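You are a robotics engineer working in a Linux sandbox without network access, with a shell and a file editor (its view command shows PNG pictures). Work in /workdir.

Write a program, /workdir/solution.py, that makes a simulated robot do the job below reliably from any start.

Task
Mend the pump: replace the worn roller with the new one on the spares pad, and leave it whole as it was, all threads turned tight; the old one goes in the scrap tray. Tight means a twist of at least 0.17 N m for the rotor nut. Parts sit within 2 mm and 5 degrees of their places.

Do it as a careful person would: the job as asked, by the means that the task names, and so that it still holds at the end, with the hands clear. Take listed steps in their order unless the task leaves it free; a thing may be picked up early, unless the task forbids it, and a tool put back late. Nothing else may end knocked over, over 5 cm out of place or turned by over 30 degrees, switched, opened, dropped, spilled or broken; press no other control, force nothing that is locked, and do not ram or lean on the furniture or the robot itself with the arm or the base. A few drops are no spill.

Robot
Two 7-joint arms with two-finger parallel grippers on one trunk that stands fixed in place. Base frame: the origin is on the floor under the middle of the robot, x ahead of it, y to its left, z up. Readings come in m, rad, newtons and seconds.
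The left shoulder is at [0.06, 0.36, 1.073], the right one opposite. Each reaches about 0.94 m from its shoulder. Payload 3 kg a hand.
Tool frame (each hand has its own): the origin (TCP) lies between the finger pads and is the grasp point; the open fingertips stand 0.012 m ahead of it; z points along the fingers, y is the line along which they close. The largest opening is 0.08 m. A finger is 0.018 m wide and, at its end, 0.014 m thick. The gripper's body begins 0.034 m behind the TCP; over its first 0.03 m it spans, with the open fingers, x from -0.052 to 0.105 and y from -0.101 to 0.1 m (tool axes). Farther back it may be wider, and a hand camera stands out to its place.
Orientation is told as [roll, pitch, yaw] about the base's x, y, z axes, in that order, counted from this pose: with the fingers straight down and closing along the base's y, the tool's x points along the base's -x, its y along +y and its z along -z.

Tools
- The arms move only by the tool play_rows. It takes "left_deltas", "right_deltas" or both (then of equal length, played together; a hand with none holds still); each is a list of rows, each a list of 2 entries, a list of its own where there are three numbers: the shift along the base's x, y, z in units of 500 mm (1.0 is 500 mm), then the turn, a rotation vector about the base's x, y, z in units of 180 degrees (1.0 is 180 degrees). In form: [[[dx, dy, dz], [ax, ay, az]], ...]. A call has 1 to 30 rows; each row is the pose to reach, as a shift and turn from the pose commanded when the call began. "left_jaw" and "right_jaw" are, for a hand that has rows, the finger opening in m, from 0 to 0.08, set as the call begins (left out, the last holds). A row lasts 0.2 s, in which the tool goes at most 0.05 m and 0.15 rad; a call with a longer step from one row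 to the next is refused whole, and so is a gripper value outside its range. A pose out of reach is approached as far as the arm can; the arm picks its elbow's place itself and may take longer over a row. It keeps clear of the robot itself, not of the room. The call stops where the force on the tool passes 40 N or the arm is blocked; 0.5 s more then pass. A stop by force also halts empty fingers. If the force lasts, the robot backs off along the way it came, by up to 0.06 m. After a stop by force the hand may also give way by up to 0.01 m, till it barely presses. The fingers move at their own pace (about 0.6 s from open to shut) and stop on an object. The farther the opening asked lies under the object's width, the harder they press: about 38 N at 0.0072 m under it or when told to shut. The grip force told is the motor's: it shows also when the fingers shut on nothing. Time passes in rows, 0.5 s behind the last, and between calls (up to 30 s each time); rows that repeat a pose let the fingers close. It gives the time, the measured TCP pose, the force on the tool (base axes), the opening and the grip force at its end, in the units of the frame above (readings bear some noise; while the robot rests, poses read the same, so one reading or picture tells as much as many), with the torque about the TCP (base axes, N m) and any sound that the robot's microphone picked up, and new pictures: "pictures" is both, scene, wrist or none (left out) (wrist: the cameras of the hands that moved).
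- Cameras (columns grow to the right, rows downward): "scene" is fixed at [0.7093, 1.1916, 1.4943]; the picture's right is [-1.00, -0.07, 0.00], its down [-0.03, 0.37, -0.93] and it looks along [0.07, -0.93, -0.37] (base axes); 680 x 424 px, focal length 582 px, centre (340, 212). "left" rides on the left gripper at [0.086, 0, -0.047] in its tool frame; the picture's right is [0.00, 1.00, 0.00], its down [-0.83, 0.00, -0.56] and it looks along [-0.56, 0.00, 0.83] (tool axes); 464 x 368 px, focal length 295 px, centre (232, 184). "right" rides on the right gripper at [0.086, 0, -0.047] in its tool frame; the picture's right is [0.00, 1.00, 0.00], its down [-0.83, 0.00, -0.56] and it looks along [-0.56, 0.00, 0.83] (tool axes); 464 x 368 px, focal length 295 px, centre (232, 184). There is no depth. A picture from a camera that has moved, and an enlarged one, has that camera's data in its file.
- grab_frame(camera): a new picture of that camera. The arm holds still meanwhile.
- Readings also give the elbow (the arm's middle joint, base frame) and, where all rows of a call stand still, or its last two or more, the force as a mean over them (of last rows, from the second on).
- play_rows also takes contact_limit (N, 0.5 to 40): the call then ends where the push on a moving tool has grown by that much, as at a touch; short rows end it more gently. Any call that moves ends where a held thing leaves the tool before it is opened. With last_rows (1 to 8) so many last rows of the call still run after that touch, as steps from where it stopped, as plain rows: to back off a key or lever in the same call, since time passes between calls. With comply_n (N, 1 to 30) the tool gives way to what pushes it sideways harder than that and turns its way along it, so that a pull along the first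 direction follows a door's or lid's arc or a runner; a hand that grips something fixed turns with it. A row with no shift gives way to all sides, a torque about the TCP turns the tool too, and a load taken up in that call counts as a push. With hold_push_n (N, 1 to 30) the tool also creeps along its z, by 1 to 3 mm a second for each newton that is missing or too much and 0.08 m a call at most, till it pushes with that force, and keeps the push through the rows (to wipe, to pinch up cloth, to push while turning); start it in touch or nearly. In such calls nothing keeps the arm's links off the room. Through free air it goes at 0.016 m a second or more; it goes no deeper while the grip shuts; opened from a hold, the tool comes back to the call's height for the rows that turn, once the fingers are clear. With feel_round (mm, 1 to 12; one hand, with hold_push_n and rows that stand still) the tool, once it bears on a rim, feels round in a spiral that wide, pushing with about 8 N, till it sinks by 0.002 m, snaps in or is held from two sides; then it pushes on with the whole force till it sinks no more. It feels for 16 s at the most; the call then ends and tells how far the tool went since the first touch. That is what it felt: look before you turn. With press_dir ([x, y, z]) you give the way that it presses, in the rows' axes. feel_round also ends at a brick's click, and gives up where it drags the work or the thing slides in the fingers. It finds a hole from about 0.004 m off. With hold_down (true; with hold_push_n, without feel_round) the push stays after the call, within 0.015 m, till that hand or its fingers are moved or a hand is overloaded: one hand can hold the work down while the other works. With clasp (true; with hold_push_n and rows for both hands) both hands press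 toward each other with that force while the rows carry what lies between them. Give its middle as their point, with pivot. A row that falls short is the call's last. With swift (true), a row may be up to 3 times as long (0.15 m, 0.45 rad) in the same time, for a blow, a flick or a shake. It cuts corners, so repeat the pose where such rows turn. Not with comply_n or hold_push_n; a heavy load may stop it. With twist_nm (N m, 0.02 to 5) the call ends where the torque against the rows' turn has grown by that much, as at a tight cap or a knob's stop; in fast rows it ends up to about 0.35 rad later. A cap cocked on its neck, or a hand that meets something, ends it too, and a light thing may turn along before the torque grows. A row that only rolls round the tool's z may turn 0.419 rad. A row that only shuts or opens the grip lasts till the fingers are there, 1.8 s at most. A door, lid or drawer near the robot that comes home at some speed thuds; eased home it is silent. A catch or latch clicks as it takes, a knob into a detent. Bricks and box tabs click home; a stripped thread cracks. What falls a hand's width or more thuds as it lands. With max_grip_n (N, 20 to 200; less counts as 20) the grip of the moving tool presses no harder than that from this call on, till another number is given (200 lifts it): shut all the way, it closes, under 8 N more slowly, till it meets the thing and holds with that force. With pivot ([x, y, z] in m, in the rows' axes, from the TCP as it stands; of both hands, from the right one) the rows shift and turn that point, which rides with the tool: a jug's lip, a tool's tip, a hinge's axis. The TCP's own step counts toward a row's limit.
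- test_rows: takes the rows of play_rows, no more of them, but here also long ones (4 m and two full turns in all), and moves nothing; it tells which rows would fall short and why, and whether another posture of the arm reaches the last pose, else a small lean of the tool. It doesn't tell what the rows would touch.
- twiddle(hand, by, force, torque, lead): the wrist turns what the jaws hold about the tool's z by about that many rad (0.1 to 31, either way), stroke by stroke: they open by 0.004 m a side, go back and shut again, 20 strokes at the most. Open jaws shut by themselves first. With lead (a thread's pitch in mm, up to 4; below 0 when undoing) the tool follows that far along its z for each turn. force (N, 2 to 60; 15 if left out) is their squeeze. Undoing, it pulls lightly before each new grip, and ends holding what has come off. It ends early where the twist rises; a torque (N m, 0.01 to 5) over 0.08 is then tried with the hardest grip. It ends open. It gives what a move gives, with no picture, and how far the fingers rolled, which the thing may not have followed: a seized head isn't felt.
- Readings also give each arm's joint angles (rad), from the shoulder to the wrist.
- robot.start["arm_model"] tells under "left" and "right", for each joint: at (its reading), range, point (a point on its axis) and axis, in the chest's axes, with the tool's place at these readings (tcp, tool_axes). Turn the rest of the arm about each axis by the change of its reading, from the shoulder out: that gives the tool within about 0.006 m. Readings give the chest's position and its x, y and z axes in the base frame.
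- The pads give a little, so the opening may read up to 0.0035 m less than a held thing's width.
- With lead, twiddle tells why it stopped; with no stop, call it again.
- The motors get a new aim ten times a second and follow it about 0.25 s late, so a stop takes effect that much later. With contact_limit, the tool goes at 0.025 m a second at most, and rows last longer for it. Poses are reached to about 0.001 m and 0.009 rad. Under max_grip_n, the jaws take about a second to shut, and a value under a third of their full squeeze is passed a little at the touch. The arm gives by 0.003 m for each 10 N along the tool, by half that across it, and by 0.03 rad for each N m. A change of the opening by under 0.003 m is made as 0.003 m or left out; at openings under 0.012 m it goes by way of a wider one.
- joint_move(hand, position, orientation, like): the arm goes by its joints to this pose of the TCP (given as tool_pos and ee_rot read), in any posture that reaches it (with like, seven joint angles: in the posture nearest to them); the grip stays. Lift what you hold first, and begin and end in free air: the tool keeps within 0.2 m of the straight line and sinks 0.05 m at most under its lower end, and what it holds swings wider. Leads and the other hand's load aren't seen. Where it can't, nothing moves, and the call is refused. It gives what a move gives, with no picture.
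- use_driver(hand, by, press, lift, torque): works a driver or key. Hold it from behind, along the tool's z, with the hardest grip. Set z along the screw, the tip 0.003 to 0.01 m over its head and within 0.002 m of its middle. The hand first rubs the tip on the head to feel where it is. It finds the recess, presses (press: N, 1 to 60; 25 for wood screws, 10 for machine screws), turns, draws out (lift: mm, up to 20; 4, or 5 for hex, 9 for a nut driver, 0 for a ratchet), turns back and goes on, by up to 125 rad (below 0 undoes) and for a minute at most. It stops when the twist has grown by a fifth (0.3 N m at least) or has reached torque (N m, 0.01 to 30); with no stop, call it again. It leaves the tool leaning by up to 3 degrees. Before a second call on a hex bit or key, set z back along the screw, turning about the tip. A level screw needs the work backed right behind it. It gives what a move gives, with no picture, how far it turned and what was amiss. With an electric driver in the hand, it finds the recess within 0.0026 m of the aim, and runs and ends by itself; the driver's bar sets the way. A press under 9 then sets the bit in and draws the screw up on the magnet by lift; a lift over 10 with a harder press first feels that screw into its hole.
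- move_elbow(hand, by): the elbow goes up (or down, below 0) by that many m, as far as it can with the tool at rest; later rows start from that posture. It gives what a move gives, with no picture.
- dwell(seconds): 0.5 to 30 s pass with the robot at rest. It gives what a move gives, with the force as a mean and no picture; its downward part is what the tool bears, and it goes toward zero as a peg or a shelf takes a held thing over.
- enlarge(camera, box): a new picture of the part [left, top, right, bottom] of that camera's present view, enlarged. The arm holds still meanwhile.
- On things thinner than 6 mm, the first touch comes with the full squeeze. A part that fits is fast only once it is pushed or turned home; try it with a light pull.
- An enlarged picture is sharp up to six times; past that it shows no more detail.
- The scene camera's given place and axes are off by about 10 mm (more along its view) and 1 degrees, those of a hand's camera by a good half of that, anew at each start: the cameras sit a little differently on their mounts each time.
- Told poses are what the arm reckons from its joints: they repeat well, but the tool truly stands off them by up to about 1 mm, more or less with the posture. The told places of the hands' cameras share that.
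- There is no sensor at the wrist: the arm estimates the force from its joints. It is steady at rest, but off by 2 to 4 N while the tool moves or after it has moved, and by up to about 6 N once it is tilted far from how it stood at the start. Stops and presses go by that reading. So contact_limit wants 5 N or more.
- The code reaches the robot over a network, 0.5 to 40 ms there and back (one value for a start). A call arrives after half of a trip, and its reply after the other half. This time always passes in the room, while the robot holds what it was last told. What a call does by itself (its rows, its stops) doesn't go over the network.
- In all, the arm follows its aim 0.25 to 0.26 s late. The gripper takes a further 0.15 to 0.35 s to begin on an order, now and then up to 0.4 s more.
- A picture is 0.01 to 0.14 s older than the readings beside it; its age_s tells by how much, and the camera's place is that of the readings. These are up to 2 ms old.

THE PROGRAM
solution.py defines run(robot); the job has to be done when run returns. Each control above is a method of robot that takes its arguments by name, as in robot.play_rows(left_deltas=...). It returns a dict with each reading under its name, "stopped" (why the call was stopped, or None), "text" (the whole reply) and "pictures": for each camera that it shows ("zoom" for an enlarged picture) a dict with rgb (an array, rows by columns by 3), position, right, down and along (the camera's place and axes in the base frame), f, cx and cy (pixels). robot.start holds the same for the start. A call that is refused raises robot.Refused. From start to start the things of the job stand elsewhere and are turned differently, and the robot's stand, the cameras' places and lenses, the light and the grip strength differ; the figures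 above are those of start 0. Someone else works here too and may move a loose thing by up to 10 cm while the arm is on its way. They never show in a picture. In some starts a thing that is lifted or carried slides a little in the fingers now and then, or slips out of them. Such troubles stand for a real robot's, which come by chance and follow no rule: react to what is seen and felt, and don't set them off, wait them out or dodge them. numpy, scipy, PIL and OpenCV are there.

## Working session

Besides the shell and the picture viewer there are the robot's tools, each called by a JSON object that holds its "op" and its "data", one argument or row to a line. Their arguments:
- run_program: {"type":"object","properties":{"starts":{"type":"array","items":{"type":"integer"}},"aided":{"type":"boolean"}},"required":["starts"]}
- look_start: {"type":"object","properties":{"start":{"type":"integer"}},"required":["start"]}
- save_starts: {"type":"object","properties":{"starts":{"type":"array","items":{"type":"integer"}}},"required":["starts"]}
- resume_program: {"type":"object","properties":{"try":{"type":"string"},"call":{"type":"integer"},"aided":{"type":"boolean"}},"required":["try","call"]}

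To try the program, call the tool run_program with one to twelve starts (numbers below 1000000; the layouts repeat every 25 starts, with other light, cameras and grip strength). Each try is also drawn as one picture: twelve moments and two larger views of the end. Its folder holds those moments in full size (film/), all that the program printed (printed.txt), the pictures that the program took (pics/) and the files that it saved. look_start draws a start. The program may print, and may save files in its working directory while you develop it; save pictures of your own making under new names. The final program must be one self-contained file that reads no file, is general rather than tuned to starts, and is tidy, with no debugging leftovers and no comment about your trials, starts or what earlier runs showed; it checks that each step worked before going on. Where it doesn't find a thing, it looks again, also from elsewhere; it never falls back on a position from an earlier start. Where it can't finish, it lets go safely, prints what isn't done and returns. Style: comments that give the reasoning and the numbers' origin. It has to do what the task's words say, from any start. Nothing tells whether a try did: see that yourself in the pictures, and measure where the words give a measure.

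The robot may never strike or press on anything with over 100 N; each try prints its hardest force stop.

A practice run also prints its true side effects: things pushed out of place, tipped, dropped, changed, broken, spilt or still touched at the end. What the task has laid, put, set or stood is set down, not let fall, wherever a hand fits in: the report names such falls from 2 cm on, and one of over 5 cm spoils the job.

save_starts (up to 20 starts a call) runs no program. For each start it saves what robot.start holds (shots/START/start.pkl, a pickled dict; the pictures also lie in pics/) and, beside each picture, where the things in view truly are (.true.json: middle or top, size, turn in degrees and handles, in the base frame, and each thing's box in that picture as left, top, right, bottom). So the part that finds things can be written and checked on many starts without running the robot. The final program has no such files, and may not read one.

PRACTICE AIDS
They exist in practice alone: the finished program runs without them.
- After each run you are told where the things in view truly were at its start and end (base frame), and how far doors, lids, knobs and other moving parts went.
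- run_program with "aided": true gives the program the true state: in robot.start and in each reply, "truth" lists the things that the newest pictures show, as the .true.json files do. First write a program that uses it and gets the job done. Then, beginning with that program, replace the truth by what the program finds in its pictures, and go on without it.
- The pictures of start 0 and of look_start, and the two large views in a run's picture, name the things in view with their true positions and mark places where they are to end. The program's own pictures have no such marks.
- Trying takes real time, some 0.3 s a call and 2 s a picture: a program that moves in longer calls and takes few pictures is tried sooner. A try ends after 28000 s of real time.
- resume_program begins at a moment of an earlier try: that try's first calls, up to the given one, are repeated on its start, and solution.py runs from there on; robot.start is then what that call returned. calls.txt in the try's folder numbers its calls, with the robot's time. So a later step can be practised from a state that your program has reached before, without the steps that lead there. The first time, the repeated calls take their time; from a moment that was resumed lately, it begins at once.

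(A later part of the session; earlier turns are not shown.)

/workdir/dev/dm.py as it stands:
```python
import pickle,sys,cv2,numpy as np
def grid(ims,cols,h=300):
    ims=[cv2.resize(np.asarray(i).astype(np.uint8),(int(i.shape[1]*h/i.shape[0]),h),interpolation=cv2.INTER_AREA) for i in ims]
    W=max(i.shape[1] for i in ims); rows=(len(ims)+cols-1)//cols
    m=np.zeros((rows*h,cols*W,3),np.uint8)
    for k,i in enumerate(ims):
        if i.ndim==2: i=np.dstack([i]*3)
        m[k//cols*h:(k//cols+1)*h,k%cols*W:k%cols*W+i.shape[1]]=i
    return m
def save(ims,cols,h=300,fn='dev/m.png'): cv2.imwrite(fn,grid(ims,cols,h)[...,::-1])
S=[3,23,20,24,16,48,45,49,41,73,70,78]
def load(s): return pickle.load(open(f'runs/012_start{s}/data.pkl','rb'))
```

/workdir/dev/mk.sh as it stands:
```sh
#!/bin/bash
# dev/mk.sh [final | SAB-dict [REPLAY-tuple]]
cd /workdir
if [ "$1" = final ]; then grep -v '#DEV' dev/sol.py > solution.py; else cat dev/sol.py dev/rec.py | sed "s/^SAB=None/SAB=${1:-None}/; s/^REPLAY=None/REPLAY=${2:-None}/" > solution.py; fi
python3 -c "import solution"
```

{"op": "run_program", "data": {
  "starts": [250,251,252,253,254,255,256,257,258,259,260,261]
}}

```text
start 250: the program ran to its end; ended at 657 s after 375 calls; force stops 0; side effects: none; picture: runs/044_start250/film.png
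truly, at the start (base frame, m): roller middle [0.817, 0.144, 0.947], turned -90.0 degrees; roller middle [0.817, 0.096, 0.947], turned -90.0 degrees; roller middle [0.851, 0.29, 0.884], turned 70.0 degrees; rotor plate middle [0.796, 0.12, 0.969], turned -90.0 degrees; rotor nut middle [0.803, 0.12, 0.984], turned -90.0 degrees; pump guard middle [0.803, 0.12, 0.972], turned -90.0 degrees; worn roller middle [0.775, 0.12, 0.947], turned -90.0 degrees; scrap top [0.768, -0.08, 0.874], turned -90.0 degrees
truly, at the end (base frame, m): roller middle [0.816, 0.144, 0.947], turned -90.0 degrees; roller middle [0.816, 0.096, 0.947], turned -90.0 degrees; roller middle [0.774, 0.12, 0.947], turned 49.0 degrees; rotor plate middle [0.795, 0.12, 0.969], turned -90.0 degrees; rotor nut middle [0.803, 0.12, 0.984], turned 159.0 degrees; pump guard middle [0.803, 0.12, 0.972], turned -89.0 degrees; worn roller middle [0.771, -0.079, 0.888], turned -91.0 degrees; scrap top [0.768, -0.08, 0.874], turned -90.0 degrees
truly, parts that move: left lab cupboard door turns from 0 (shut) to 108 (open) degrees: 0 at the start, 0 to 0 on the way, 0 at the end; right lab cupboard door turns from 0 (shut) to 108 (open) degrees: 0 at the start, 0 to 0 on the way, 0 at the end
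The pump is mended.

start 251: the program ran to its end; ended at 660 s after 389 calls; force stops 0; side effects: none; picture: runs/044_start251/film.png
truly, at the start (base frame, m): roller middle [0.717, -0.006, 0.947], turned -90.0 degrees; roller middle [0.717, -0.054, 0.947], turned -90.0 degrees; roller middle [0.753, 0.168, 0.884], turned -36.0 degrees; rotor plate middle [0.696, -0.03, 0.969], turned -90.0 degrees; rotor nut middle [0.703, -0.03, 0.984], turned -90.0 degrees; pump guard middle [0.703, -0.03, 0.972], turned -90.0 degrees; worn roller middle [0.675, -0.03, 0.947], turned -90.0 degrees; scrap top [0.668, -0.23, 0.874], turned -90.0 degrees; scrap tray middle [0.668, -0.23, 0.882], turned -90.0 degrees; spares pad middle [0.658, 0.15, 0.871], turned -90.0 degrees; peristaltic pump middle [0.695, -0.03, 0.93], turned -90.0 degrees
truly, at the end (base frame, m): roller middle [0.717, -0.006, 0.947], turned -90.0 degrees; roller middle [0.675, -0.03, 0.947], turned -46.0 degrees; rotor plate middle [0.696, -0.029, 0.969], turned -90.0 degrees; rotor nut middle [0.703, -0.03, 0.984], turned 144.0 degrees; pump guard middle [0.703, -0.03, 0.972], turned -90.0 degrees; worn roller middle [0.67, -0.229, 0.888], turned -91.0 degrees; scrap top [0.669, -0.23, 0.874], turned -90.0 degrees
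truly, parts that move: left lab cupboard door turns from 0 (shut) to 108 (open) degrees: 0 at the start, 0 to 0 on the way, 0 at the end; right lab cupboard door turns from 0 (shut) to 108 (open) degrees: 0 at the start, 0 to 0 on the way, 0 at the end
Trying again: the new roller is no longer where it was.
The pump is mended.

start 252: the program ran to its end; ended at 242 s after 139 calls; force stops 0; side effects: none; picture: runs/044_start252/film.png
truly, at the start (base frame, m): roller middle [0.817, 0.144, 0.947], turned -90.0 degrees; roller middle [0.817, 0.096, 0.947], turned -90.0 degrees; roller middle [0.744, 0.235, 0.884], turned -115.0 degrees; rotor plate middle [0.796, 0.12, 0.969], turned -90.0 degrees; rotor nut middle [0.803, 0.12, 0.984], turned -90.0 degrees; pump guard middle [0.803, 0.12, 0.972], turned -90.0 degrees; worn roller middle [0.775, 0.12, 0.947], turned -90.0 degrees; scrap top [0.768, -0.08, 0.874], turned -90.0 degrees; scrap tray middle [0.768, -0.08, 0.882], turned -90.0 degrees
truly, at the end (base frame, m): roller middle [0.817, 0.144, 0.947], turned -86.0 degrees; roller middle [0.744, 0.235, 0.884], turned -115.0 degrees; rotor plate middle [0.796, 0.12, 0.97], turned -90.0 degrees; rotor nut middle [0.794, 0.149, 0.943], turned -179.0 degrees; pump guard middle [0.825, 0.494, 0.922], turned -90.0 degrees; worn roller middle [0.775, 0.12, 0.947], turned -90.0 degrees; scrap top [0.768, -0.08, 0.874], turned -90.0 degrees
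Trying again: the rotor nut slipped out of the fingers.
Trying again: there is no room for the hand at the rotor nut.
Trying again: there is no room for the hand at the rotor nut.
Trying again: there is no room for the hand at the rotor nut.
Trying again: there is no room for the hand at the rotor nut.
Trying again: there is no room for the hand at the rotor nut.
Trying again: there is no room for the hand at the rotor nut.
Trying again: there is no room for the hand at the rotor nut.
Trying again: there is no room for the hand at the rotor nut.
Trying again: there is no room for the hand at the rotor nut.
Trying again: there is no room for the hand at the rotor nut.
Trying again: there is no room for the hand at the rotor nut.
Stopped: there is no room for the hand at the rotor nut. Not done: undo the rotor nut; take the rotor plate off; put the worn roller in the scrap tray; fit the new roller; refit the rotor plate; refit and tighten the rotor nut; refit the guard.

start 253: the program ran to its end; ended at 628 s after 373 calls; force stops 0; side effects: none; picture: runs/044_start253/film.png
truly, at the start (base frame, m): roller middle [0.717, 0.144, 0.947], turned -90.0 degrees; roller middle [0.717, 0.096, 0.947], turned -90.0 degrees; roller middle [0.786, 0.242, 0.884], turned 120.0 degrees; rotor plate middle [0.696, 0.12, 0.969], turned -90.0 degrees; rotor nut middle [0.703, 0.12, 0.984], turned -90.0 degrees; pump guard middle [0.703, 0.12, 0.972], turned -90.0 degrees; worn roller middle [0.675, 0.12, 0.947], turned -90.0 degrees; scrap top [0.668, -0.08, 0.874], turned -90.0 degrees; scrap tray middle [0.668, -0.08, 0.882], turned -90.0 degrees; spares pad middle [0.658, 0.3, 0.871], turned -90.0 degrees; peristaltic pump middle [0.695, 0.12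, 0.93], turned -90.0 degrees
truly, at the end (base frame, m): roller middle [0.717, 0.144, 0.947], turned -90.0 degrees; roller middle [0.717, 0.096, 0.947], turned -90.0 degrees; roller middle [0.675, 0.12, 0.947], turned -150.0 degrees; rotor nut middle [0.703, 0.12, 0.984], turned 158.0 degrees; pump guard middle [0.703, 0.12, 0.972], turned -90.0 degrees; worn roller middle [0.671, -0.082, 0.888], turned -90.0 degrees; scrap top [0.669, -0.08, 0.874], turned -90.0 degrees; spares pad middle [0.658, 0.3, 0.871], turned -90.0 degrees
truly, parts that move: left lab cupboard door turns from 0 (shut) to 108 (open) degrees: 0 at the start, 0 to 0 on the way, 0 at the end; right lab cupboard door turns from 0 (shut) to 108 (open) degrees: 0 at the start, 0 to 0 on the way, 0 at the end
The pump is mended.

start 254: the program ran to its end; ended at 625 s after 368 calls; force stops 0; side effects: none; picture: runs/044_start254/film.png
truly, at the start (base frame, m): roller middle [0.767, -0.006, 0.947], turned -90.0 degrees; roller middle [0.767, -0.054, 0.947], turned -90.0 degrees; roller middle [0.747, -0.146, 0.884], turned 105.0 degrees; rotor plate middle [0.746, -0.03, 0.969], turned -90.0 degrees; rotor nut middle [0.753, -0.03, 0.984], turned -90.0 degrees; pump guard middle [0.753, -0.03, 0.972], turned -90.0 degrees; worn roller middle [0.725, -0.03, 0.947], turned -90.0 degrees; scrap top [0.718, -0.23, 0.874], turned -90.0 degrees; spares pad middle [0.708, 0.15, 0.871], turned -90.0 degrees; peristaltic pump middle [0.745, -0.03, 0.93], turned -90.0 degrees
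truly, at the end (base frame, m): roller middle [0.767, -0.006, 0.947], turned -90.0 degrees; roller middle [0.767, -0.054, 0.947], turned -90.0 degrees; roller middle [0.725, -0.03, 0.947], turned 24.0 degrees; rotor plate middle [0.746, -0.029, 0.969], turned -90.0 degrees; rotor nut middle [0.753, -0.03, 0.984], turned 147.0 degrees; pump guard middle [0.753, -0.03, 0.972], turned -91.0 degrees; worn roller middle [0.721, -0.229, 0.888], turned -59.0 degrees; scrap top [0.718, -0.23, 0.874], turned -90.0 degrees
truly, parts that move: right lab cupboard door turns from 0 (shut) to 108 (open) degrees: 0 at the start, 0 to 0 on the way, 0 at the end
The pump is mended.

start 255: the program ran to its end; ended at 664 s after 381 calls; force stops 0; side effects: none; picture: runs/044_start255/film.png
truly, at the start (base frame, m): roller middle [0.767, 0.144, 0.947], turned -90.0 degrees; roller middle [0.767, 0.096, 0.947], turned -90.0 degrees; roller middle [0.673, 0.226, 0.884], turned 121.0 degrees; rotor plate middle [0.746, 0.12, 0.969], turned -90.0 degrees; rotor nut middle [0.753, 0.12, 0.984], turned -90.0 degrees; pump guard middle [0.753, 0.12, 0.972], turned -90.0 degrees; worn roller middle [0.725, 0.12, 0.947], turned -90.0 degrees; scrap top [0.718, -0.08, 0.874], turned -90.0 degrees; scrap tray middle [0.718, -0.08, 0.882], turned -90.0 degrees; spares pad middle [0.708, 0.3, 0.871], turned -90.0 degrees
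truly, at the end (base frame, m): roller middle [0.767, 0.144, 0.947], turned -90.0 degrees; roller middle [0.767, 0.096, 0.947], turned -90.0 degrees; roller middle [0.725, 0.12, 0.947], turned 163.0 degrees; rotor plate middle [0.746, 0.12, 0.969], turned -90.0 degrees; rotor nut middle [0.753, 0.12, 0.984], turned 167.0 degrees; pump guard middle [0.753, 0.12, 0.972], turned -90.0 degrees; worn roller middle [0.72, -0.08, 0.888], turned -90.0 degrees; scrap top [0.718, -0.08, 0.874], turned -90.0 degrees
truly, parts that move: left lab cupboard door turns from 0 (shut) to 108 (open) degrees: 0 at the start, 0 to 0 on the way, 0 at the end; right lab cupboard door turns from 0 (shut) to 108 (open) degrees: 0 at the start, 0 to 0 on the way, 0 at the end
The pump is mended.

start 256: the program ran to its end; ended at 643 s after 373 calls; force stops 0; side effects: none; picture: runs/044_start256/film.png
truly, at the start (base frame, m): roller middle [0.767, 0.144, 0.947], turned -90.0 degrees; roller middle [0.767, 0.096, 0.947], turned -90.0 degrees; roller middle [0.665, 0.224, 0.884], turned 156.0 degrees; rotor plate middle [0.746, 0.12, 0.969], turned -90.0 degrees; rotor nut middle [0.753, 0.12, 0.984], turned -90.0 degrees; pump guard middle [0.753, 0.12, 0.972], turned -90.0 degrees; worn roller middle [0.725, 0.12, 0.947], turned -90.0 degrees; scrap top [0.718, -0.08, 0.874], turned -90.0 degrees; scrap tray middle [0.718, -0.08, 0.882], turned -90.0 degrees; spares pad middle [0.708, 0.3, 0.871], turned -90.0 degrees
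truly, at the end (base frame, m): roller middle [0.767, 0.144, 0.947], turned -90.0 degrees; roller middle [0.766, 0.096, 0.947], turned -90.0 degrees; roller middle [0.725, 0.12, 0.947], turned -174.0 degrees; rotor plate middle [0.745, 0.12, 0.969], turned -90.0 degrees; rotor nut middle [0.753, 0.12, 0.984], turned 157.0 degrees; pump guard middle [0.753, 0.12, 0.972], turned -90.0 degrees; worn roller middle [0.72, -0.079, 0.888], turned -90.0 degrees; scrap top [0.719, -0.08, 0.874], turned -90.0 degrees
truly, parts that move: left lab cupboard door turns from 0 (shut) to 108 (open) degrees: 0 at the start, 0 to 0 on the way, 0 at the end; right lab cupboard door turns from 0 (shut) to 108 (open) degrees: 0 at the start, 0 to 0 on the way, 0 at the end
The pump is mended.

start 257: the program ran to its end; ended at 758 s after 454 calls; force stops 0; side effects: none; picture: runs/044_start257/film.png
truly, at the start (base frame, m): roller middle [0.717, -0.006, 0.947], turned -90.0 degrees; roller middle [0.717, -0.054, 0.947], turned -90.0 degrees; roller middle [0.587, 0.105, 0.884], turned 175.0 degrees; rotor plate middle [0.696, -0.03, 0.969], turned -90.0 degrees; rotor nut middle [0.703, -0.03, 0.984], turned -90.0 degrees; pump guard middle [0.703, -0.03, 0.972], turned -90.0 degrees; worn roller middle [0.675, -0.03, 0.947], turned -90.0 degrees; scrap top [0.668, -0.23, 0.874], turned -90.0 degrees; scrap tray middle [0.668, -0.23, 0.882], turned -90.0 degrees; peristaltic pump middle [0.695, -0.03, 0.93], turned -90.0 degrees; spares pad middle [0.658, 0.15, 0.871], turned -90.0 degrees
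truly, at the end (base frame, m): roller middle [0.716, -0.006, 0.947], turned -90.0 degrees; roller middle [0.675, -0.03, 0.947], turned 155.0 degrees; rotor plate middle [0.695, -0.03, 0.969], turned -90.0 degrees; rotor nut middle [0.703, -0.03, 0.984], turned -13.0 degrees; pump guard middle [0.703, -0.03, 0.972], turned -97.0 degrees; worn roller middle [0.67, -0.23, 0.888], turned -86.0 degrees; scrap top [0.668, -0.23, 0.874], turned -90.0 degrees
truly, parts that move: left lab cupboard door turns from 0 (shut) to 108 (open) degrees: 0 at the start, 0 to 0 on the way, 0 at the end; right lab cupboard door turns from 0 (shut) to 108 (open) degrees: 0 at the start, 0 to 0 on the way, 0 at the end
Trying again: the rotor nut slipped out of the fingers.
Trying again: the guard slipped out of the fingers.
The pump is mended.

start 258: the program ran to its end; ended at 602 s after 348 calls; force stops 0; side effects: none; picture: runs/044_start258/film.png
truly, at the start (base frame, m): roller middle [0.717, -0.056, 0.947], turned -90.0 degrees; roller middle [0.717, -0.104, 0.947], turned -90.0 degrees; roller middle [0.584, -0.061, 0.884], turned -66.0 degrees; rotor plate middle [0.696, -0.08, 0.969], turned -90.0 degrees; rotor nut middle [0.703, -0.08, 0.984], turned -90.0 degrees; pump guard middle [0.703, -0.08, 0.972], turned -90.0 degrees; worn roller middle [0.675, -0.08, 0.947], turned -90.0 degrees; scrap top [0.668, -0.28, 0.874], turned -90.0 degrees; spares pad middle [0.658, 0.1, 0.871], turned -90.0 degrees; peristaltic pump middle [0.695, -0.08, 0.93], turned -90.0 degrees
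truly, at the end (base frame, m): roller middle [0.717, -0.056, 0.947], turned -90.0 degrees; roller middle [0.717, -0.104, 0.947], turned -90.0 degrees; roller middle [0.675, -0.08, 0.947], turned -66.0 degrees; rotor plate middle [0.696, -0.08, 0.969], turned -90.0 degrees; rotor nut middle [0.703, -0.08, 0.984], turned 150.0 degrees; pump guard middle [0.703, -0.08, 0.972], turned -90.0 degrees; worn roller middle [0.67, -0.28, 0.888], turned -100.0 degrees; scrap top [0.669, -0.28, 0.874], turned -90.0 degrees; scrap tray middle [0.669, -0.28, 0.882], turned -90.0 degrees
truly, parts that move: left lab cupboard door turns from 0 (shut) to 108 (open) degrees: 0 at the start, 0 to 0 on the way, 0 at the end; right lab cupboard door turns from 0 (shut) to 108 (open) degrees: 0 at the start, 0 to 0 on the way, 0 at the end
The pump is mended.

start 259: the program ran to its end; ended at 710 s after 423 calls; force stops 0; side effects: none; picture: runs/044_start259/film.png
truly, at the start (base frame, m): roller middle [0.717, 0.094, 0.947], turned -90.0 degrees; roller middle [0.717, 0.046, 0.947], turned -90.0 degrees; roller middle [0.715, 0.347, 0.884], turned -115.0 degrees; rotor plate middle [0.696, 0.07, 0.969], turned -90.0 degrees; rotor nut middle [0.703, 0.07, 0.984], turned -90.0 degrees; pump guard middle [0.703, 0.07, 0.972], turned -90.0 degrees; worn roller middle [0.675, 0.07, 0.947], turned -90.0 degrees; scrap top [0.668, -0.13, 0.874], turned -90.0 degrees
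truly, at the end (base frame, m): roller middle [0.717, 0.094, 0.947], turned -90.0 degrees; roller middle [0.675, 0.07, 0.947], turned -24.0 degrees; rotor plate middle [0.696, 0.07, 0.969], turned -90.0 degrees; rotor nut middle [0.703, 0.07, 0.984], turned 156.0 degrees; pump guard middle [0.703, 0.07, 0.972], turned -60.0 degrees; worn roller middle [0.671, -0.131, 0.888], turned -117.0 degrees; scrap top [0.669, -0.13, 0.874], turned -90.0 degrees
truly, parts that move: left lab cupboard door turns from 0 (shut) to 108 (open) degrees: 0 at the start, 0 to 0 on the way, 0 at the end; right lab cupboard door turns from 0 (shut) to 108 (open) degrees: 0 at the start, 0 to 0 on the way, 0 at the end
Trying again: the new roller has to be set down and taken squarely.
Trying again: the guard slipped out of the fingers.
The pump is mended.

start 260: the program ran to its end; ended at 678 s after 401 calls; force stops 0; side effects: none; picture: runs/044_start260/film.png
truly, at the start (base frame, m): roller middle [0.717, 0.044, 0.947], turned -90.0 degrees; roller middle [0.717, -0.004, 0.947], turned -90.0 degrees; roller middle [0.606, 0.219, 0.886], turned -72.0 degrees; rotor plate middle [0.696, 0.02, 0.969], turned -90.0 degrees; rotor nut middle [0.703, 0.02, 0.984], turned -90.0 degrees; pump guard middle [0.703, 0.02, 0.972], turned -90.0 degrees; worn roller middle [0.675, 0.02, 0.947], turned -90.0 degrees; scrap top [0.668, -0.18, 0.874], turned -90.0 degrees; scrap tray middle [0.668, -0.18, 0.882], turned -90.0 degrees; spares pad middle [0.649, 0.196, 0.871], turned -97.0 degrees; peristaltic pump middle [0.695, 0.02, 0.93], turned -90.0 degrees
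truly, at the end (base frame, m): roller middle [0.718, -0.003, 0.947], turned -89.0 degrees; roller middle [0.675, 0.02, 0.947], turned -72.0 degrees; rotor plate middle [0.696, 0.02, 0.969], turned -89.0 degrees; rotor nut middle [0.703, 0.02, 0.984], turned 100.0 degrees; pump guard middle [0.703, 0.02, 0.972], turned -89.0 degrees; worn roller middle [0.671, -0.179, 0.888], turned -90.0 degrees; scrap top [0.669, -0.18, 0.874], turned -90.0 degrees
truly, parts that move: left lab cupboard door turns from 0 (shut) to 108 (open) degrees: 0 at the start, 0 to 0 on the way, 0 at the end; right lab cupboard door turns from 0 (shut) to 108 (open) degrees: 0 at the start, 0 to 0 on the way, 0 at the end
Trying again: the rotor nut slipped out of the fingers.
The pump is mended.

start 261: the program ran to its end; ended at 1187 s after 592 calls; force stops 0; side effects: none; picture: runs/044_start261/film.png
truly, at the start (base frame, m): roller middle [0.767, -0.006, 0.947], turned -90.0 degrees; roller middle [0.767, -0.054, 0.947], turned -90.0 degrees; roller middle [0.696, 0.078, 0.884], turned 15.0 degrees; rotor plate middle [0.746, -0.03, 0.969], turned -90.0 degrees; rotor nut middle [0.753, -0.03, 0.984], turned -90.0 degrees; pump guard middle [0.753, -0.03, 0.972], turned -90.0 degrees; worn roller middle [0.725, -0.03, 0.947], turned -90.0 degrees; scrap top [0.718, -0.23, 0.874], turned -90.0 degrees; spares pad middle [0.708, 0.15, 0.871], turned -90.0 degrees; scrap tray middle [0.718, -0.23, 0.882], turned -90.0 degrees; peristaltic pump middle [0.745, -0.03, 0.93], turned -90.0 degrees
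truly, at the end (base frame, m): 
truly, parts that move: right lab cupboard door turns from 0 (shut) to 108 (open) degrees: 0 at the start, 0 to 0 on the way, 0 at the end; left lab cupboard door turns from 0 (shut) to 108 (open) degrees: 0 at the start, 0 to 0 on the way, 0 at the end
Trying again: the rotor nut slipped out of the fingers.
Trying again: the new roller slipped out of the fingers.
Trying again: the new roller is no longer where it was.
Trying again: the rotor nut has to be set down and taken squarely.
Trying again: the rotor nut has to be set down and taken squarely.
Trying again: the rotor nut has to be set down and taken squarely.
Trying again: the rotor nut has to be set down and taken squarely.
Trying again: the rotor nut has to be set down and taken squarely.
Trying again: the rotor nut has to be set down and taken squarely.
Trying again: the rotor nut slipped out of the fingers.
Trying again: the rotor nut has to be set down and taken squarely.
Trying again: the rotor nut has to be set down and taken squarely.
Trying again: the rotor nut has to be set down and taken squarely.
Trying again: the rotor nut has to be set down and taken squarely.
Trying again: the rotor nut has to be set down and taken squarely.
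Stopped: the rotor nut has to be set down and taken squarely. Not done: refit and tighten the rotor nut; refit the guard.
```

View /workdir/runs/044_start252/film.png

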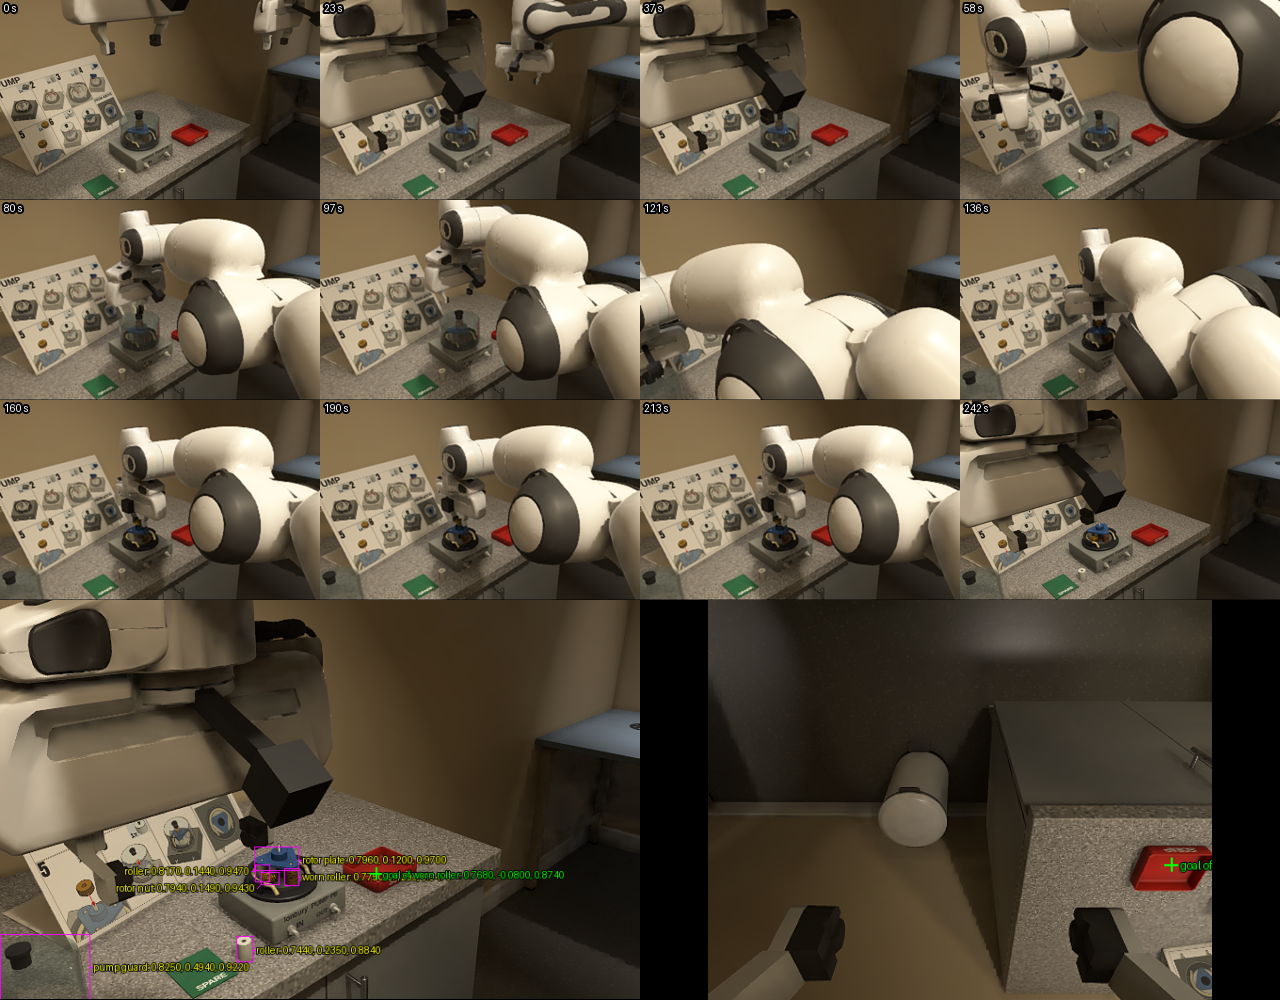

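```bash
cd /workdir && cat dev/rec.py; ls runs/044_start252 runs/044_start252/pics | head -80; tail -n 90 runs/044_start252/calls.txt | cut -c1-220
```

```text
import pickle, builtins, traceback
SAB=None
REPLAY=None
class Rec:
    def __init__(s,robot):
        s.r=robot; s.start=robot.start; s.Refused=robot.Refused; s.log=[]; s.tag=''; s.out=[]; s.t=0; s.done=set(); s.z0=None; s.up=False
        s.rng=np.random.default_rng((0 if REPLAY else int(np.asarray(robot.start['pictures']['left']['rgb']).sum()))+(SAB or {}).get('seed',0))
    def sabotage(s,k):
        h=s.job.hand; p=h and h.holding
        if not p: s.z0=None; s.up=False; return
        if s.z0 is None: s.z0=h.tcp[2]
        key=h.name+'_deltas'; rows=k.get(key)
        if rows is None or s.tag in s.done or not any(n in p.name for n in SAB['parts']) or 'hold_push_n' in k or k.get('contact_limit',99)<12: return
        for i,(sh,_) in enumerate(rows):
            s.up=s.up or h.tcp[2]+sh[2]*0.5>s.z0+0.03
            if s.up and s.rng.random()<SAB['p']:
                s.done.add(s.tag); kk=dict(k); kk[key]=rows[:i+1]; s.r.play_rows(**kk)
                R=lambda r:Rotation.from_rotvec(np.array(r)*np.pi)
                rest=[[list(np.subtract(a,rows[i][0])),list((R(b)*R(rows[i][1]).inv()).as_rotvec()/np.pi)] for a,b in rows[i+1:i+4]] or [[[0,0,0],[0,0,0]]]*3
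                r=dict(s.r.play_rows(**{key:rest,h.name+'_jaw':p.width+0.012})); r['stopped']='left the tool'
                print('DROP',p.name,np.round(np.array(r[h.name+'_tool_pos'])-s.job.at(s.job.rotor.place,p.grip_height),3)); return r
    def __getattr__(s,n):
        f=getattr(s.r,n)
        def call(**k):
            r=(SAB and n=='play_rows' and s.sabotage(k)) or f(**k)
            h=s.job.hand
            s.log.append(dict(call=n,tag=s.tag,args=k,rep=r,mount=h and h.camera.mount.copy(),white=h and h.camera.white)); s.t=r.get('t',s.t); return r
        return call
TN={'new roller':'roller','guard':'pump guard'}
_rec=Job.recognise
def _recognise(s,part,views):
    R=s.robot; g=(part.place.copy(),part.attitude); floor=s.grid.read(s.heights(part),part.middle); ok=_rec(s,part,views)
    T=[t for t in R.log[-1]['rep'].get('truth') or [] if t['name']==TN.get(part.name,part.name) and 'centre' in t]
    if part is s.new: T=[t for t in T if min(distance(t['centre'],p) for p in s.rotor.place+s.rotor.attitude.apply(PINS[1:]))>0.004]
    R.log[-1]['exam']=dict(name=part.name,guess=g,floor=floor,bench=s.bench,truth=T,ok=ok)
    if T: print('   true',T[0]['centre'],'tilt',T[0]['tilt'],'yaw',T[0]['yaw'],'ok' if ok else 'REJECTED')
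    return ok
Job.recognise=_recognise
_run=run
def rebuild(run,n):
    """the job as the run's own code left it after n calls, re-classed to the present code"""
    import types,sys
    src=open('/workdir/runs/%s/solution.py'%run).read().split('import pickle, builtins, traceback')[0]
    old=types.ModuleType('old'); sys.modules['old']=old; exec(src,old.__dict__); old.print=lambda *a:None
    D=pickle.load(open('/workdir/runs/%s/data.pkl'%run,'rb')); L=D['log'][:n]
    class End(BaseException): pass
    class P:
        start=D['start']; i=0
        class Refused(Exception): pass
        def __getattr__(s,name):
            def f(**k):
                if s.i>=len(L): raise End()
                l=L[s.i]; s.i+=1; assert l['call']==name,(s.i,l['call'],name); return l['rep']
            return f
    p=P()
    try: old.run(p)
    except End: pass
    J=p.job; fresh=Job(p)
    for o in [J,J.grid,J.grip,J.rotor,*J.parts,*J.hands,*[h.camera for h in J.hands],*[h.whole_view for h in J.hands],*sum(J.first_views.values(),[])]:
        if o is not None: o.__class__=globals()[type(o).__name__]
    for a,b in zip(J.parts+[J.rotor],fresh.parts+[fresh.rotor]): a.colour,a.rims,a.blob=b.colour,b.rims,b.blob
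    for a,b in zip([J]+J.hands,[fresh]+fresh.hands):
        for k,v in vars(b).items(): a.__dict__.setdefault(k,v)
    return J,p.tag,D['start']
def _resume(R):
    J,tag,R.start=rebuild(*REPLAY); R.job=J
    for o in [J]+J.hands: o.robot=R
    steps=J.steps(); steps=steps[[s[0] for s in steps].index(tag):]; first=[1]
    def step(f,*a):
        if first: first.pop(); raise Mishap('resumed')
        f(*a)
    try:
        for s in steps: R.tag=s[0]; J.attempt(step,*s[1:])
        print("The pump is mended.")
    except Stuck as e: print('Stopped',e)
    J.stand_clear()
if REPLAY: _run=_resume
def run(robot):
    global print
    R=Rec(robot); import faulthandler; F=open('live.txt','w',buffering=1); faulthandler.enable(F)
    def print(*a):
        m=' '.join(str(x) for x in a); R.out.append('%3d %5.1f %s'%(len(R.log),R.t,m)); R.log and R.log[-1].setdefault('said',[]).append(m)
        F.write(R.out[-1]+'\n')
        if m.startswith(('Stopped','The pump','The hand')): builtins.print(m[:110])
    try: _run(R)
    except Exception: R.out.append(traceback.format_exc()); builtins.print(traceback.format_exc()[-300:])
    finally:
        import resource; R.out.append('999 rss %d MB'%(resource.getrusage(0).ru_maxrss/1024))
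        pickle.dump(dict(start=R.start,log=R.log),open('data.pkl','wb')); open('log.txt','w').write('\n'.join(R.out)+'\n')
runs/044_start252:
calls.txt
film
film.png
pics
printed.txt
solution.py

runs/044_start252/pics:
000_left.json
000_left.png
000_right.json
000_right.png
000_scene.json
000_scene.png
004_right.json
004_right.png
008_right.json
008_right.png
013_right.json
013_right.png
017_right.json
017_right.png
019_right.json
019_right.png
022_right.json
022_right.png
024_right.json
024_right.png
026_right.json
026_right.png
031_left.json
031_left.png
035_left.json
035_left.png
040_left.json
040_left.png
044_left.json
044_left.png
046_left.json
046_left.png
049_left.json
049_left.png
051_left.json
051_left.png
053_left.json
053_left.png
056_zoom.json
056_zoom.png
064_zoom.json
064_zoom.png
067_zoom.json
067_zoom.png
069_zoom.json
069_zoom.png
086_zoom.json
086_zoom.png
155_left.json
155_left.png
158_left.json
158_left.png
160_left.json
160_left.png
162_zoom.json
162_zoom.png
164_zoom.json
164_zoom.png
50 82.4 s play_rows
51 91.7 s play_rows
52 91.7 s enlarge
53 96.9 s play_rows
54 96.9 s enlarge
55 98.3 s play_rows
56 98.3 s enlarge
57 99.5 s play_rows
58 100.2 s play_rows
59 100.9 s play_rows
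60 104.6 s play_rows
61 105.9 s play_rows
62 106.9 s play_rows
63 108.1 s play_rows
64 112.9 s play_rows
65 118.1 s play_rows
66 121.5 s play_rows
67 122.6 s play_rows
68 123.5 s play_rows
69 126.0 s play_rows
70 126.0 s enlarge
71 127.3 s play_rows
72 128.2 s play_rows
73 129.7 s play_rows
74 132.2 s play_rows
75 132.9 s play_rows
76 133.8 s play_rows
77 134.5 s play_rows
78 135.8 s play_rows
79 139.2 s play_rows
80 140.3 s play_rows
81 143.6 s play_rows
82 144.3 s play_rows
83 145.0 s play_rows
84 145.8 s play_rows
85 147.1 s play_rows
86 150.4 s play_rows
87 151.5 s play_rows
88 154.8 s play_rows
89 155.5 s play_rows
90 156.8 s play_rows
91 160.1 s play_rows
92 161.4 s play_rows
93 164.8 s play_rows
94 165.5 s play_rows
95 166.6 s play_rows
96 169.9 s play_rows
97 171.0 s play_rows
98 174.4 s play_rows
99 175.1 s play_rows
100 176.4 s play_rows
101 179.8 s play_rows
102 181.1 s play_rows
103 184.5 s play_rows
104 185.2 s play_rows
105 186.5 s play_rows
106 189.9 s play_rows
107 191.2 s play_rows
108 194.7 s play_rows
109 195.5 s play_rows
110 196.2 s play_rows
111 196.9 s play_rows
112 198.2 s play_rows
113 201.5 s play_rows
114 202.8 s play_rows
115 206.1 s play_rows
116 206.8 s play_rows
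117 207.7 s play_rows
118 208.4 s play_rows
119 209.9 s play_rows
120 213.2 s play_rows
121 214.2 s play_rows
122 215.1 s play_rows
123 215.9 s play_rows
124 216.6 s play_rows
125 218.7 s play_rows
126 220.1 s play_rows
127 222.2 s play_rows
128 224.3 s play_rows
129 224.3 s grab_frame
130 226.4 s play_rows
131 226.4 s grab_frame
132 228.5 s play_rows
133 228.5 s grab_frame
134 230.5 s play_rows
135 230.5 s enlarge
136 233.4 s play_rows
137 233.4 s enlarge
138 238.4 s play_rows
139 242.3 s play_rows
```

```bash
cd /workdir && python3 -c "
from PIL import Image
import glob
fs=['runs/044_start252/pics/'+f for f in ['086_zoom.png','158_left.png','162_zoom.png','164_zoom.png']]
ims=[Image.open(f).convert('RGB').resize((600,476)) for f in fs]
M=Image.new('RGB',(1200,952))
for i,m in enumerate(ims): M.paste(m,(600*(i%2),476*(i//2)))
M.save('dev/m.png')"; ls runs/044_start261/pics/*.png | tail -70 | xargs -n1 basename | tr '\n' ' '
```

```text
283_right.png 285_right.png 290_zoom.png 292_zoom.png 295_zoom.png 309_zoom.png 311_zoom.png 315_zoom.png 319_zoom.png 340_zoom.png 341_zoom.png 343_zoom.png 346_zoom.png 348_zoom.png 351_zoom.png 360_zoom.png 374_zoom.png 376_zoom.png 378_zoom.png 383_zoom.png 395_zoom.png 398_zoom.png 400_zoom.png 403_zoom.png 418_zoom.png 420_zoom.png 422_zoom.png 425_zoom.png 440_zoom.png 442_zoom.png 444_zoom.png 447_zoom.png 462_zoom.png 464_zoom.png 466_zoom.png 470_zoom.png 483_zoom.png 485_zoom.png 487_zoom.png 491_zoom.png 503_zoom.png 505_zoom.png 507_zoom.png 511_zoom.png 521_right.png 523_right.png 525_right.png 527_zoom.png 529_zoom.png 532_zoom.png 544_zoom.png 546_zoom.png 548_zoom.png 551_zoom.png 566_zoom.png 568_zoom.png 570_zoom.png 573_zoom.png 588_zoom.png 590_zoom.png 592_zoom.png 595_zoom.png 610_zoom.png 612_zoom.png 614_zoom.png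 617_zoom.png 630_zoom.png 632_zoom.png 634_zoom.png 638_zoom.png 
```

View /workdir/dev/m.png

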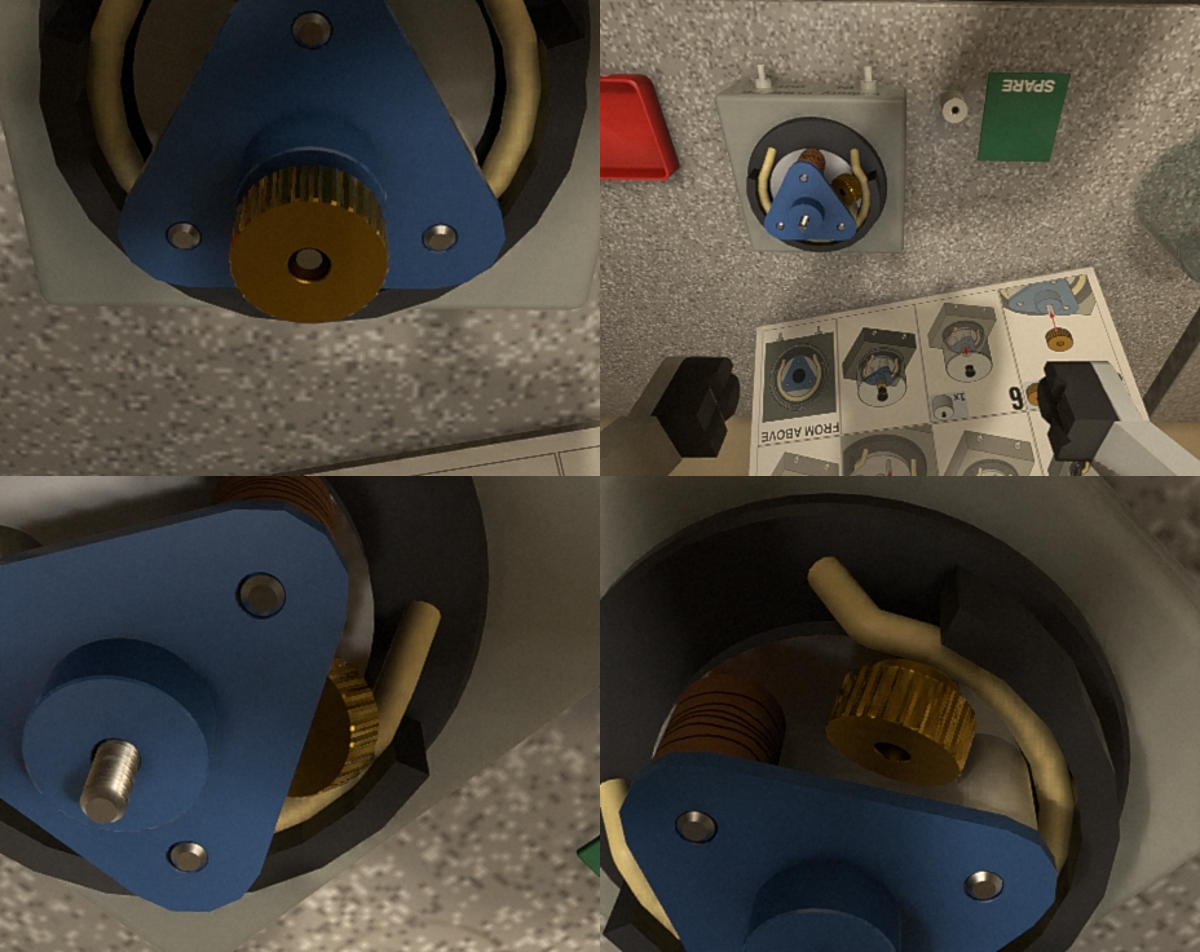

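View /workdir/runs/044_start261/film.png

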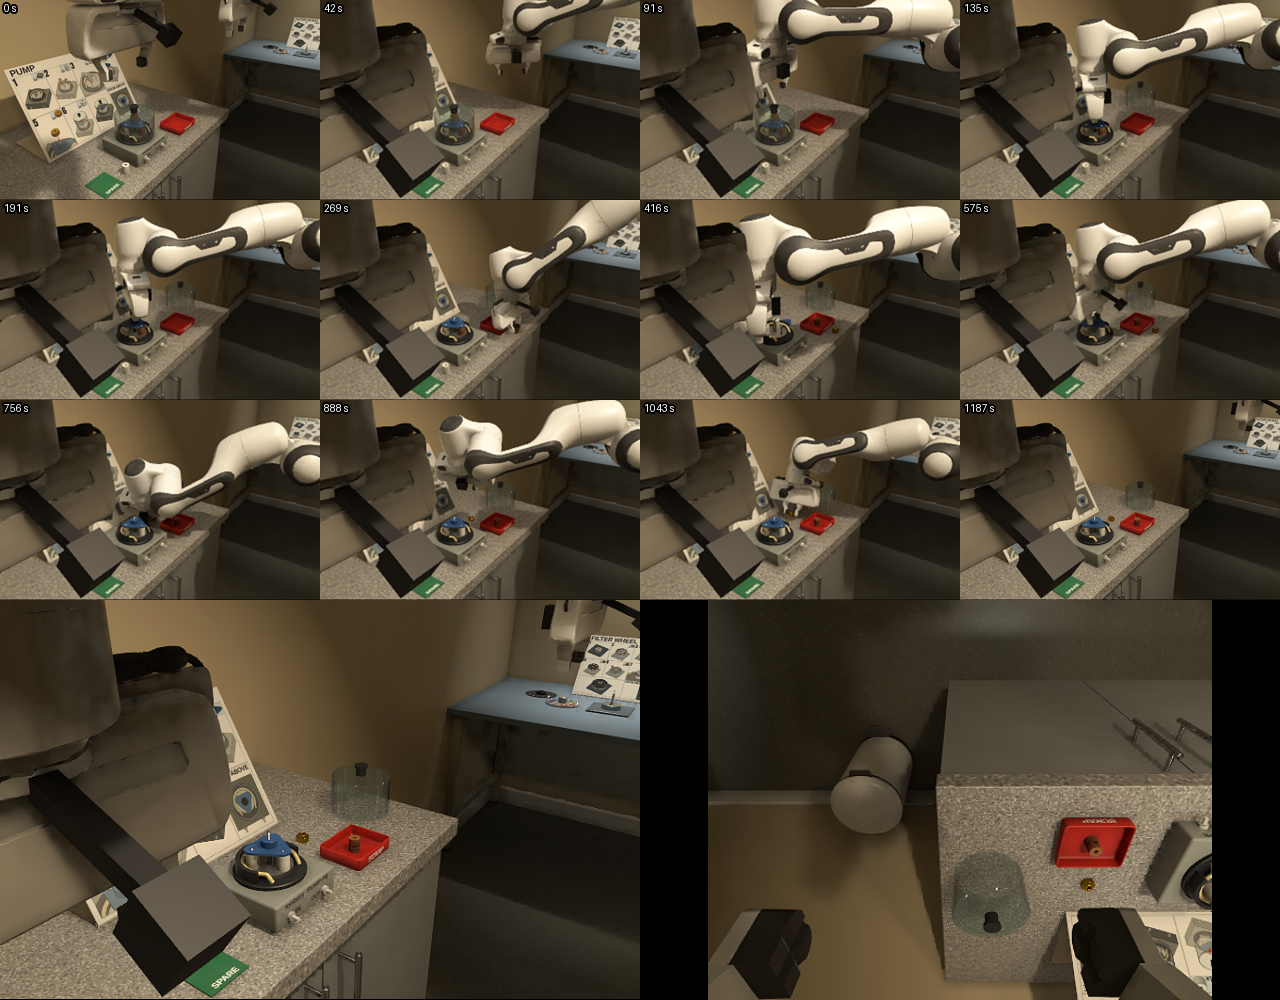

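```bash
cd /workdir && cp solution.py dev/final_v1.py && dev/mk.sh && cat dev/lg.sh dev/sum.sh dev/t_p.py
```

```text
#!/bin/bash
# compact log from the last drop/slip on: dev/lg.sh RUN [from-call] [lines]
f=runs/$1/log.txt; a=${2:-$(grep -E "DROP|slipped" $f | tail -1 | awk '{print $1-1}')}; echo "== $1"
awk -v a=${a:-0} '$1>=a' $f | awk '$3=="C"{if($1==c)next; c=$1} {print}' | sed -E 's/ +/ /g; s/array\(//g; s/^ ?([0-9]+) [0-9.]+/\1/; s/Trying again/!!/; s/0\.([0-9]{2}) /.\1 /g' | cut -c1-135 | head -${3:-16}
#!/bin/bash
# one line of mishaps per start
for f in runs/$1_*/log.txt; do echo -n "${f:14:3}: "; grep -E "Trying|DROP|Stopped|Error|UNWIND|FEEL" $f | sed -E 's/^ *([0-9]+) +[0-9.]+ /\1 /; s/Trying again: (the )?//; s/(rotor|new) //; s/has to be set down.*/REGRIP/; s/slipped out.*/SLIP/; s/is no longer.*/MOVED/; s/DROP.*//; s/\.$//' | awk 'NF>1' | cut -c1-50 | tr '\n' ';'; echo; done
import sys,pickle; sys.path.insert(0,'dev')
from dm import save
D=pickle.load(open(f'runs/{sys.argv[1]}/data.pkl','rb')); a,b=int(sys.argv[2]),int(sys.argv[3])
ims=[(i+1,p['rgb']) for i,l in enumerate(D['log']) if a<=i+1<=b for p in (l['rep'].get('pictures') or {}).values()]
print([i for i,_ in ims]); save([m for _,m in ims],int(sys.argv[4]) if len(sys.argv)>4 else 3,int(sys.argv[5]) if len(sys.argv)>5 else 300)
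```

{"op": "run_program", "data": {
  "starts": [261,252],
  "aided": true
}}

```text
start 261: the program ran to its end; ended at 919 s after 496 calls; force stops 0; side effects: none; picture: runs/045_start261/film.png
truly, at the start (base frame, m): roller middle [0.767, -0.006, 0.947], turned -90.0 degrees; roller middle [0.767, -0.054, 0.947], turned -90.0 degrees; roller middle [0.696, 0.078, 0.884], turned 15.0 degrees; rotor plate middle [0.746, -0.03, 0.969], turned -90.0 degrees; rotor nut middle [0.753, -0.03, 0.984], turned -90.0 degrees; pump guard middle [0.753, -0.03, 0.972], turned -90.0 degrees; worn roller middle [0.725, -0.03, 0.947], turned -90.0 degrees; scrap top [0.718, -0.23, 0.874], turned -90.0 degrees; spares pad middle [0.708, 0.15, 0.871], turned -90.0 degrees; scrap tray middle [0.718, -0.23, 0.882], turned -90.0 degrees; peristaltic pump middle [0.745, -0.03, 0.93], turned -90.0 degrees
truly, at the end (base frame, m): roller middle [0.767, -0.006, 0.947], turned -90.0 degrees; roller middle [0.767, -0.054, 0.947], turned -90.0 degrees; roller middle [0.725, -0.03, 0.947], turned 75.0 degrees; rotor plate middle [0.746, -0.03, 0.969], turned -90.0 degrees; rotor nut middle [0.753, -0.03, 0.984], turned 86.0 degrees; pump guard middle [0.753, -0.03, 0.972], turned -91.0 degrees; worn roller middle [0.72, -0.228, 0.888], turned -90.0 degrees; scrap top [0.718, -0.23, 0.874], turned -90.0 degrees
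truly, parts that move: right lab cupboard door turns from 0 (shut) to 108 (open) degrees: 0 at the start, 0 to 0 on the way, 0 at the end; left lab cupboard door turns from 0 (shut) to 108 (open) degrees: 0 at the start, 0 to 0 on the way, 0 at the end
The pump is mended.

start 252: the program ran to its end; ended at 690 s after 396 calls; force stops 0; side effects: none; picture: runs/045_start252/film.png
truly, at the start (base frame, m): roller middle [0.817, 0.144, 0.947], turned -90.0 degrees; roller middle [0.817, 0.096, 0.947], turned -90.0 degrees; roller middle [0.744, 0.235, 0.884], turned -115.0 degrees; rotor plate middle [0.796, 0.12, 0.969], turned -90.0 degrees; rotor nut middle [0.803, 0.12, 0.984], turned -90.0 degrees; pump guard middle [0.803, 0.12, 0.972], turned -90.0 degrees; worn roller middle [0.775, 0.12, 0.947], turned -90.0 degrees; scrap top [0.768, -0.08, 0.874], turned -90.0 degrees; scrap tray middle [0.768, -0.08, 0.882], turned -90.0 degrees
truly, at the end (base frame, m): roller middle [0.817, 0.144, 0.947], turned -90.0 degrees; roller middle [0.775, 0.12, 0.947], turned -39.0 degrees; rotor plate middle [0.796, 0.12, 0.969], turned -90.0 degrees; rotor nut middle [0.803, 0.12, 0.984], turned 168.0 degrees; pump guard middle [0.803, 0.12, 0.972], turned -90.0 degrees; worn roller middle [0.772, -0.08, 0.888], turned -91.0 degrees; scrap top [0.768, -0.08, 0.874], turned -90.0 degrees
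truly, parts that move: left lab cupboard door turns from 0 (shut) to 108 (open) degrees: 0 at the start, 0 to 0 on the way, 0 at the end; right lab cupboard door turns from 0 (shut) to 108 (open) degrees: 0 at the start, 0 to 0 on the way, 0 at the end
The pump is mended.
```

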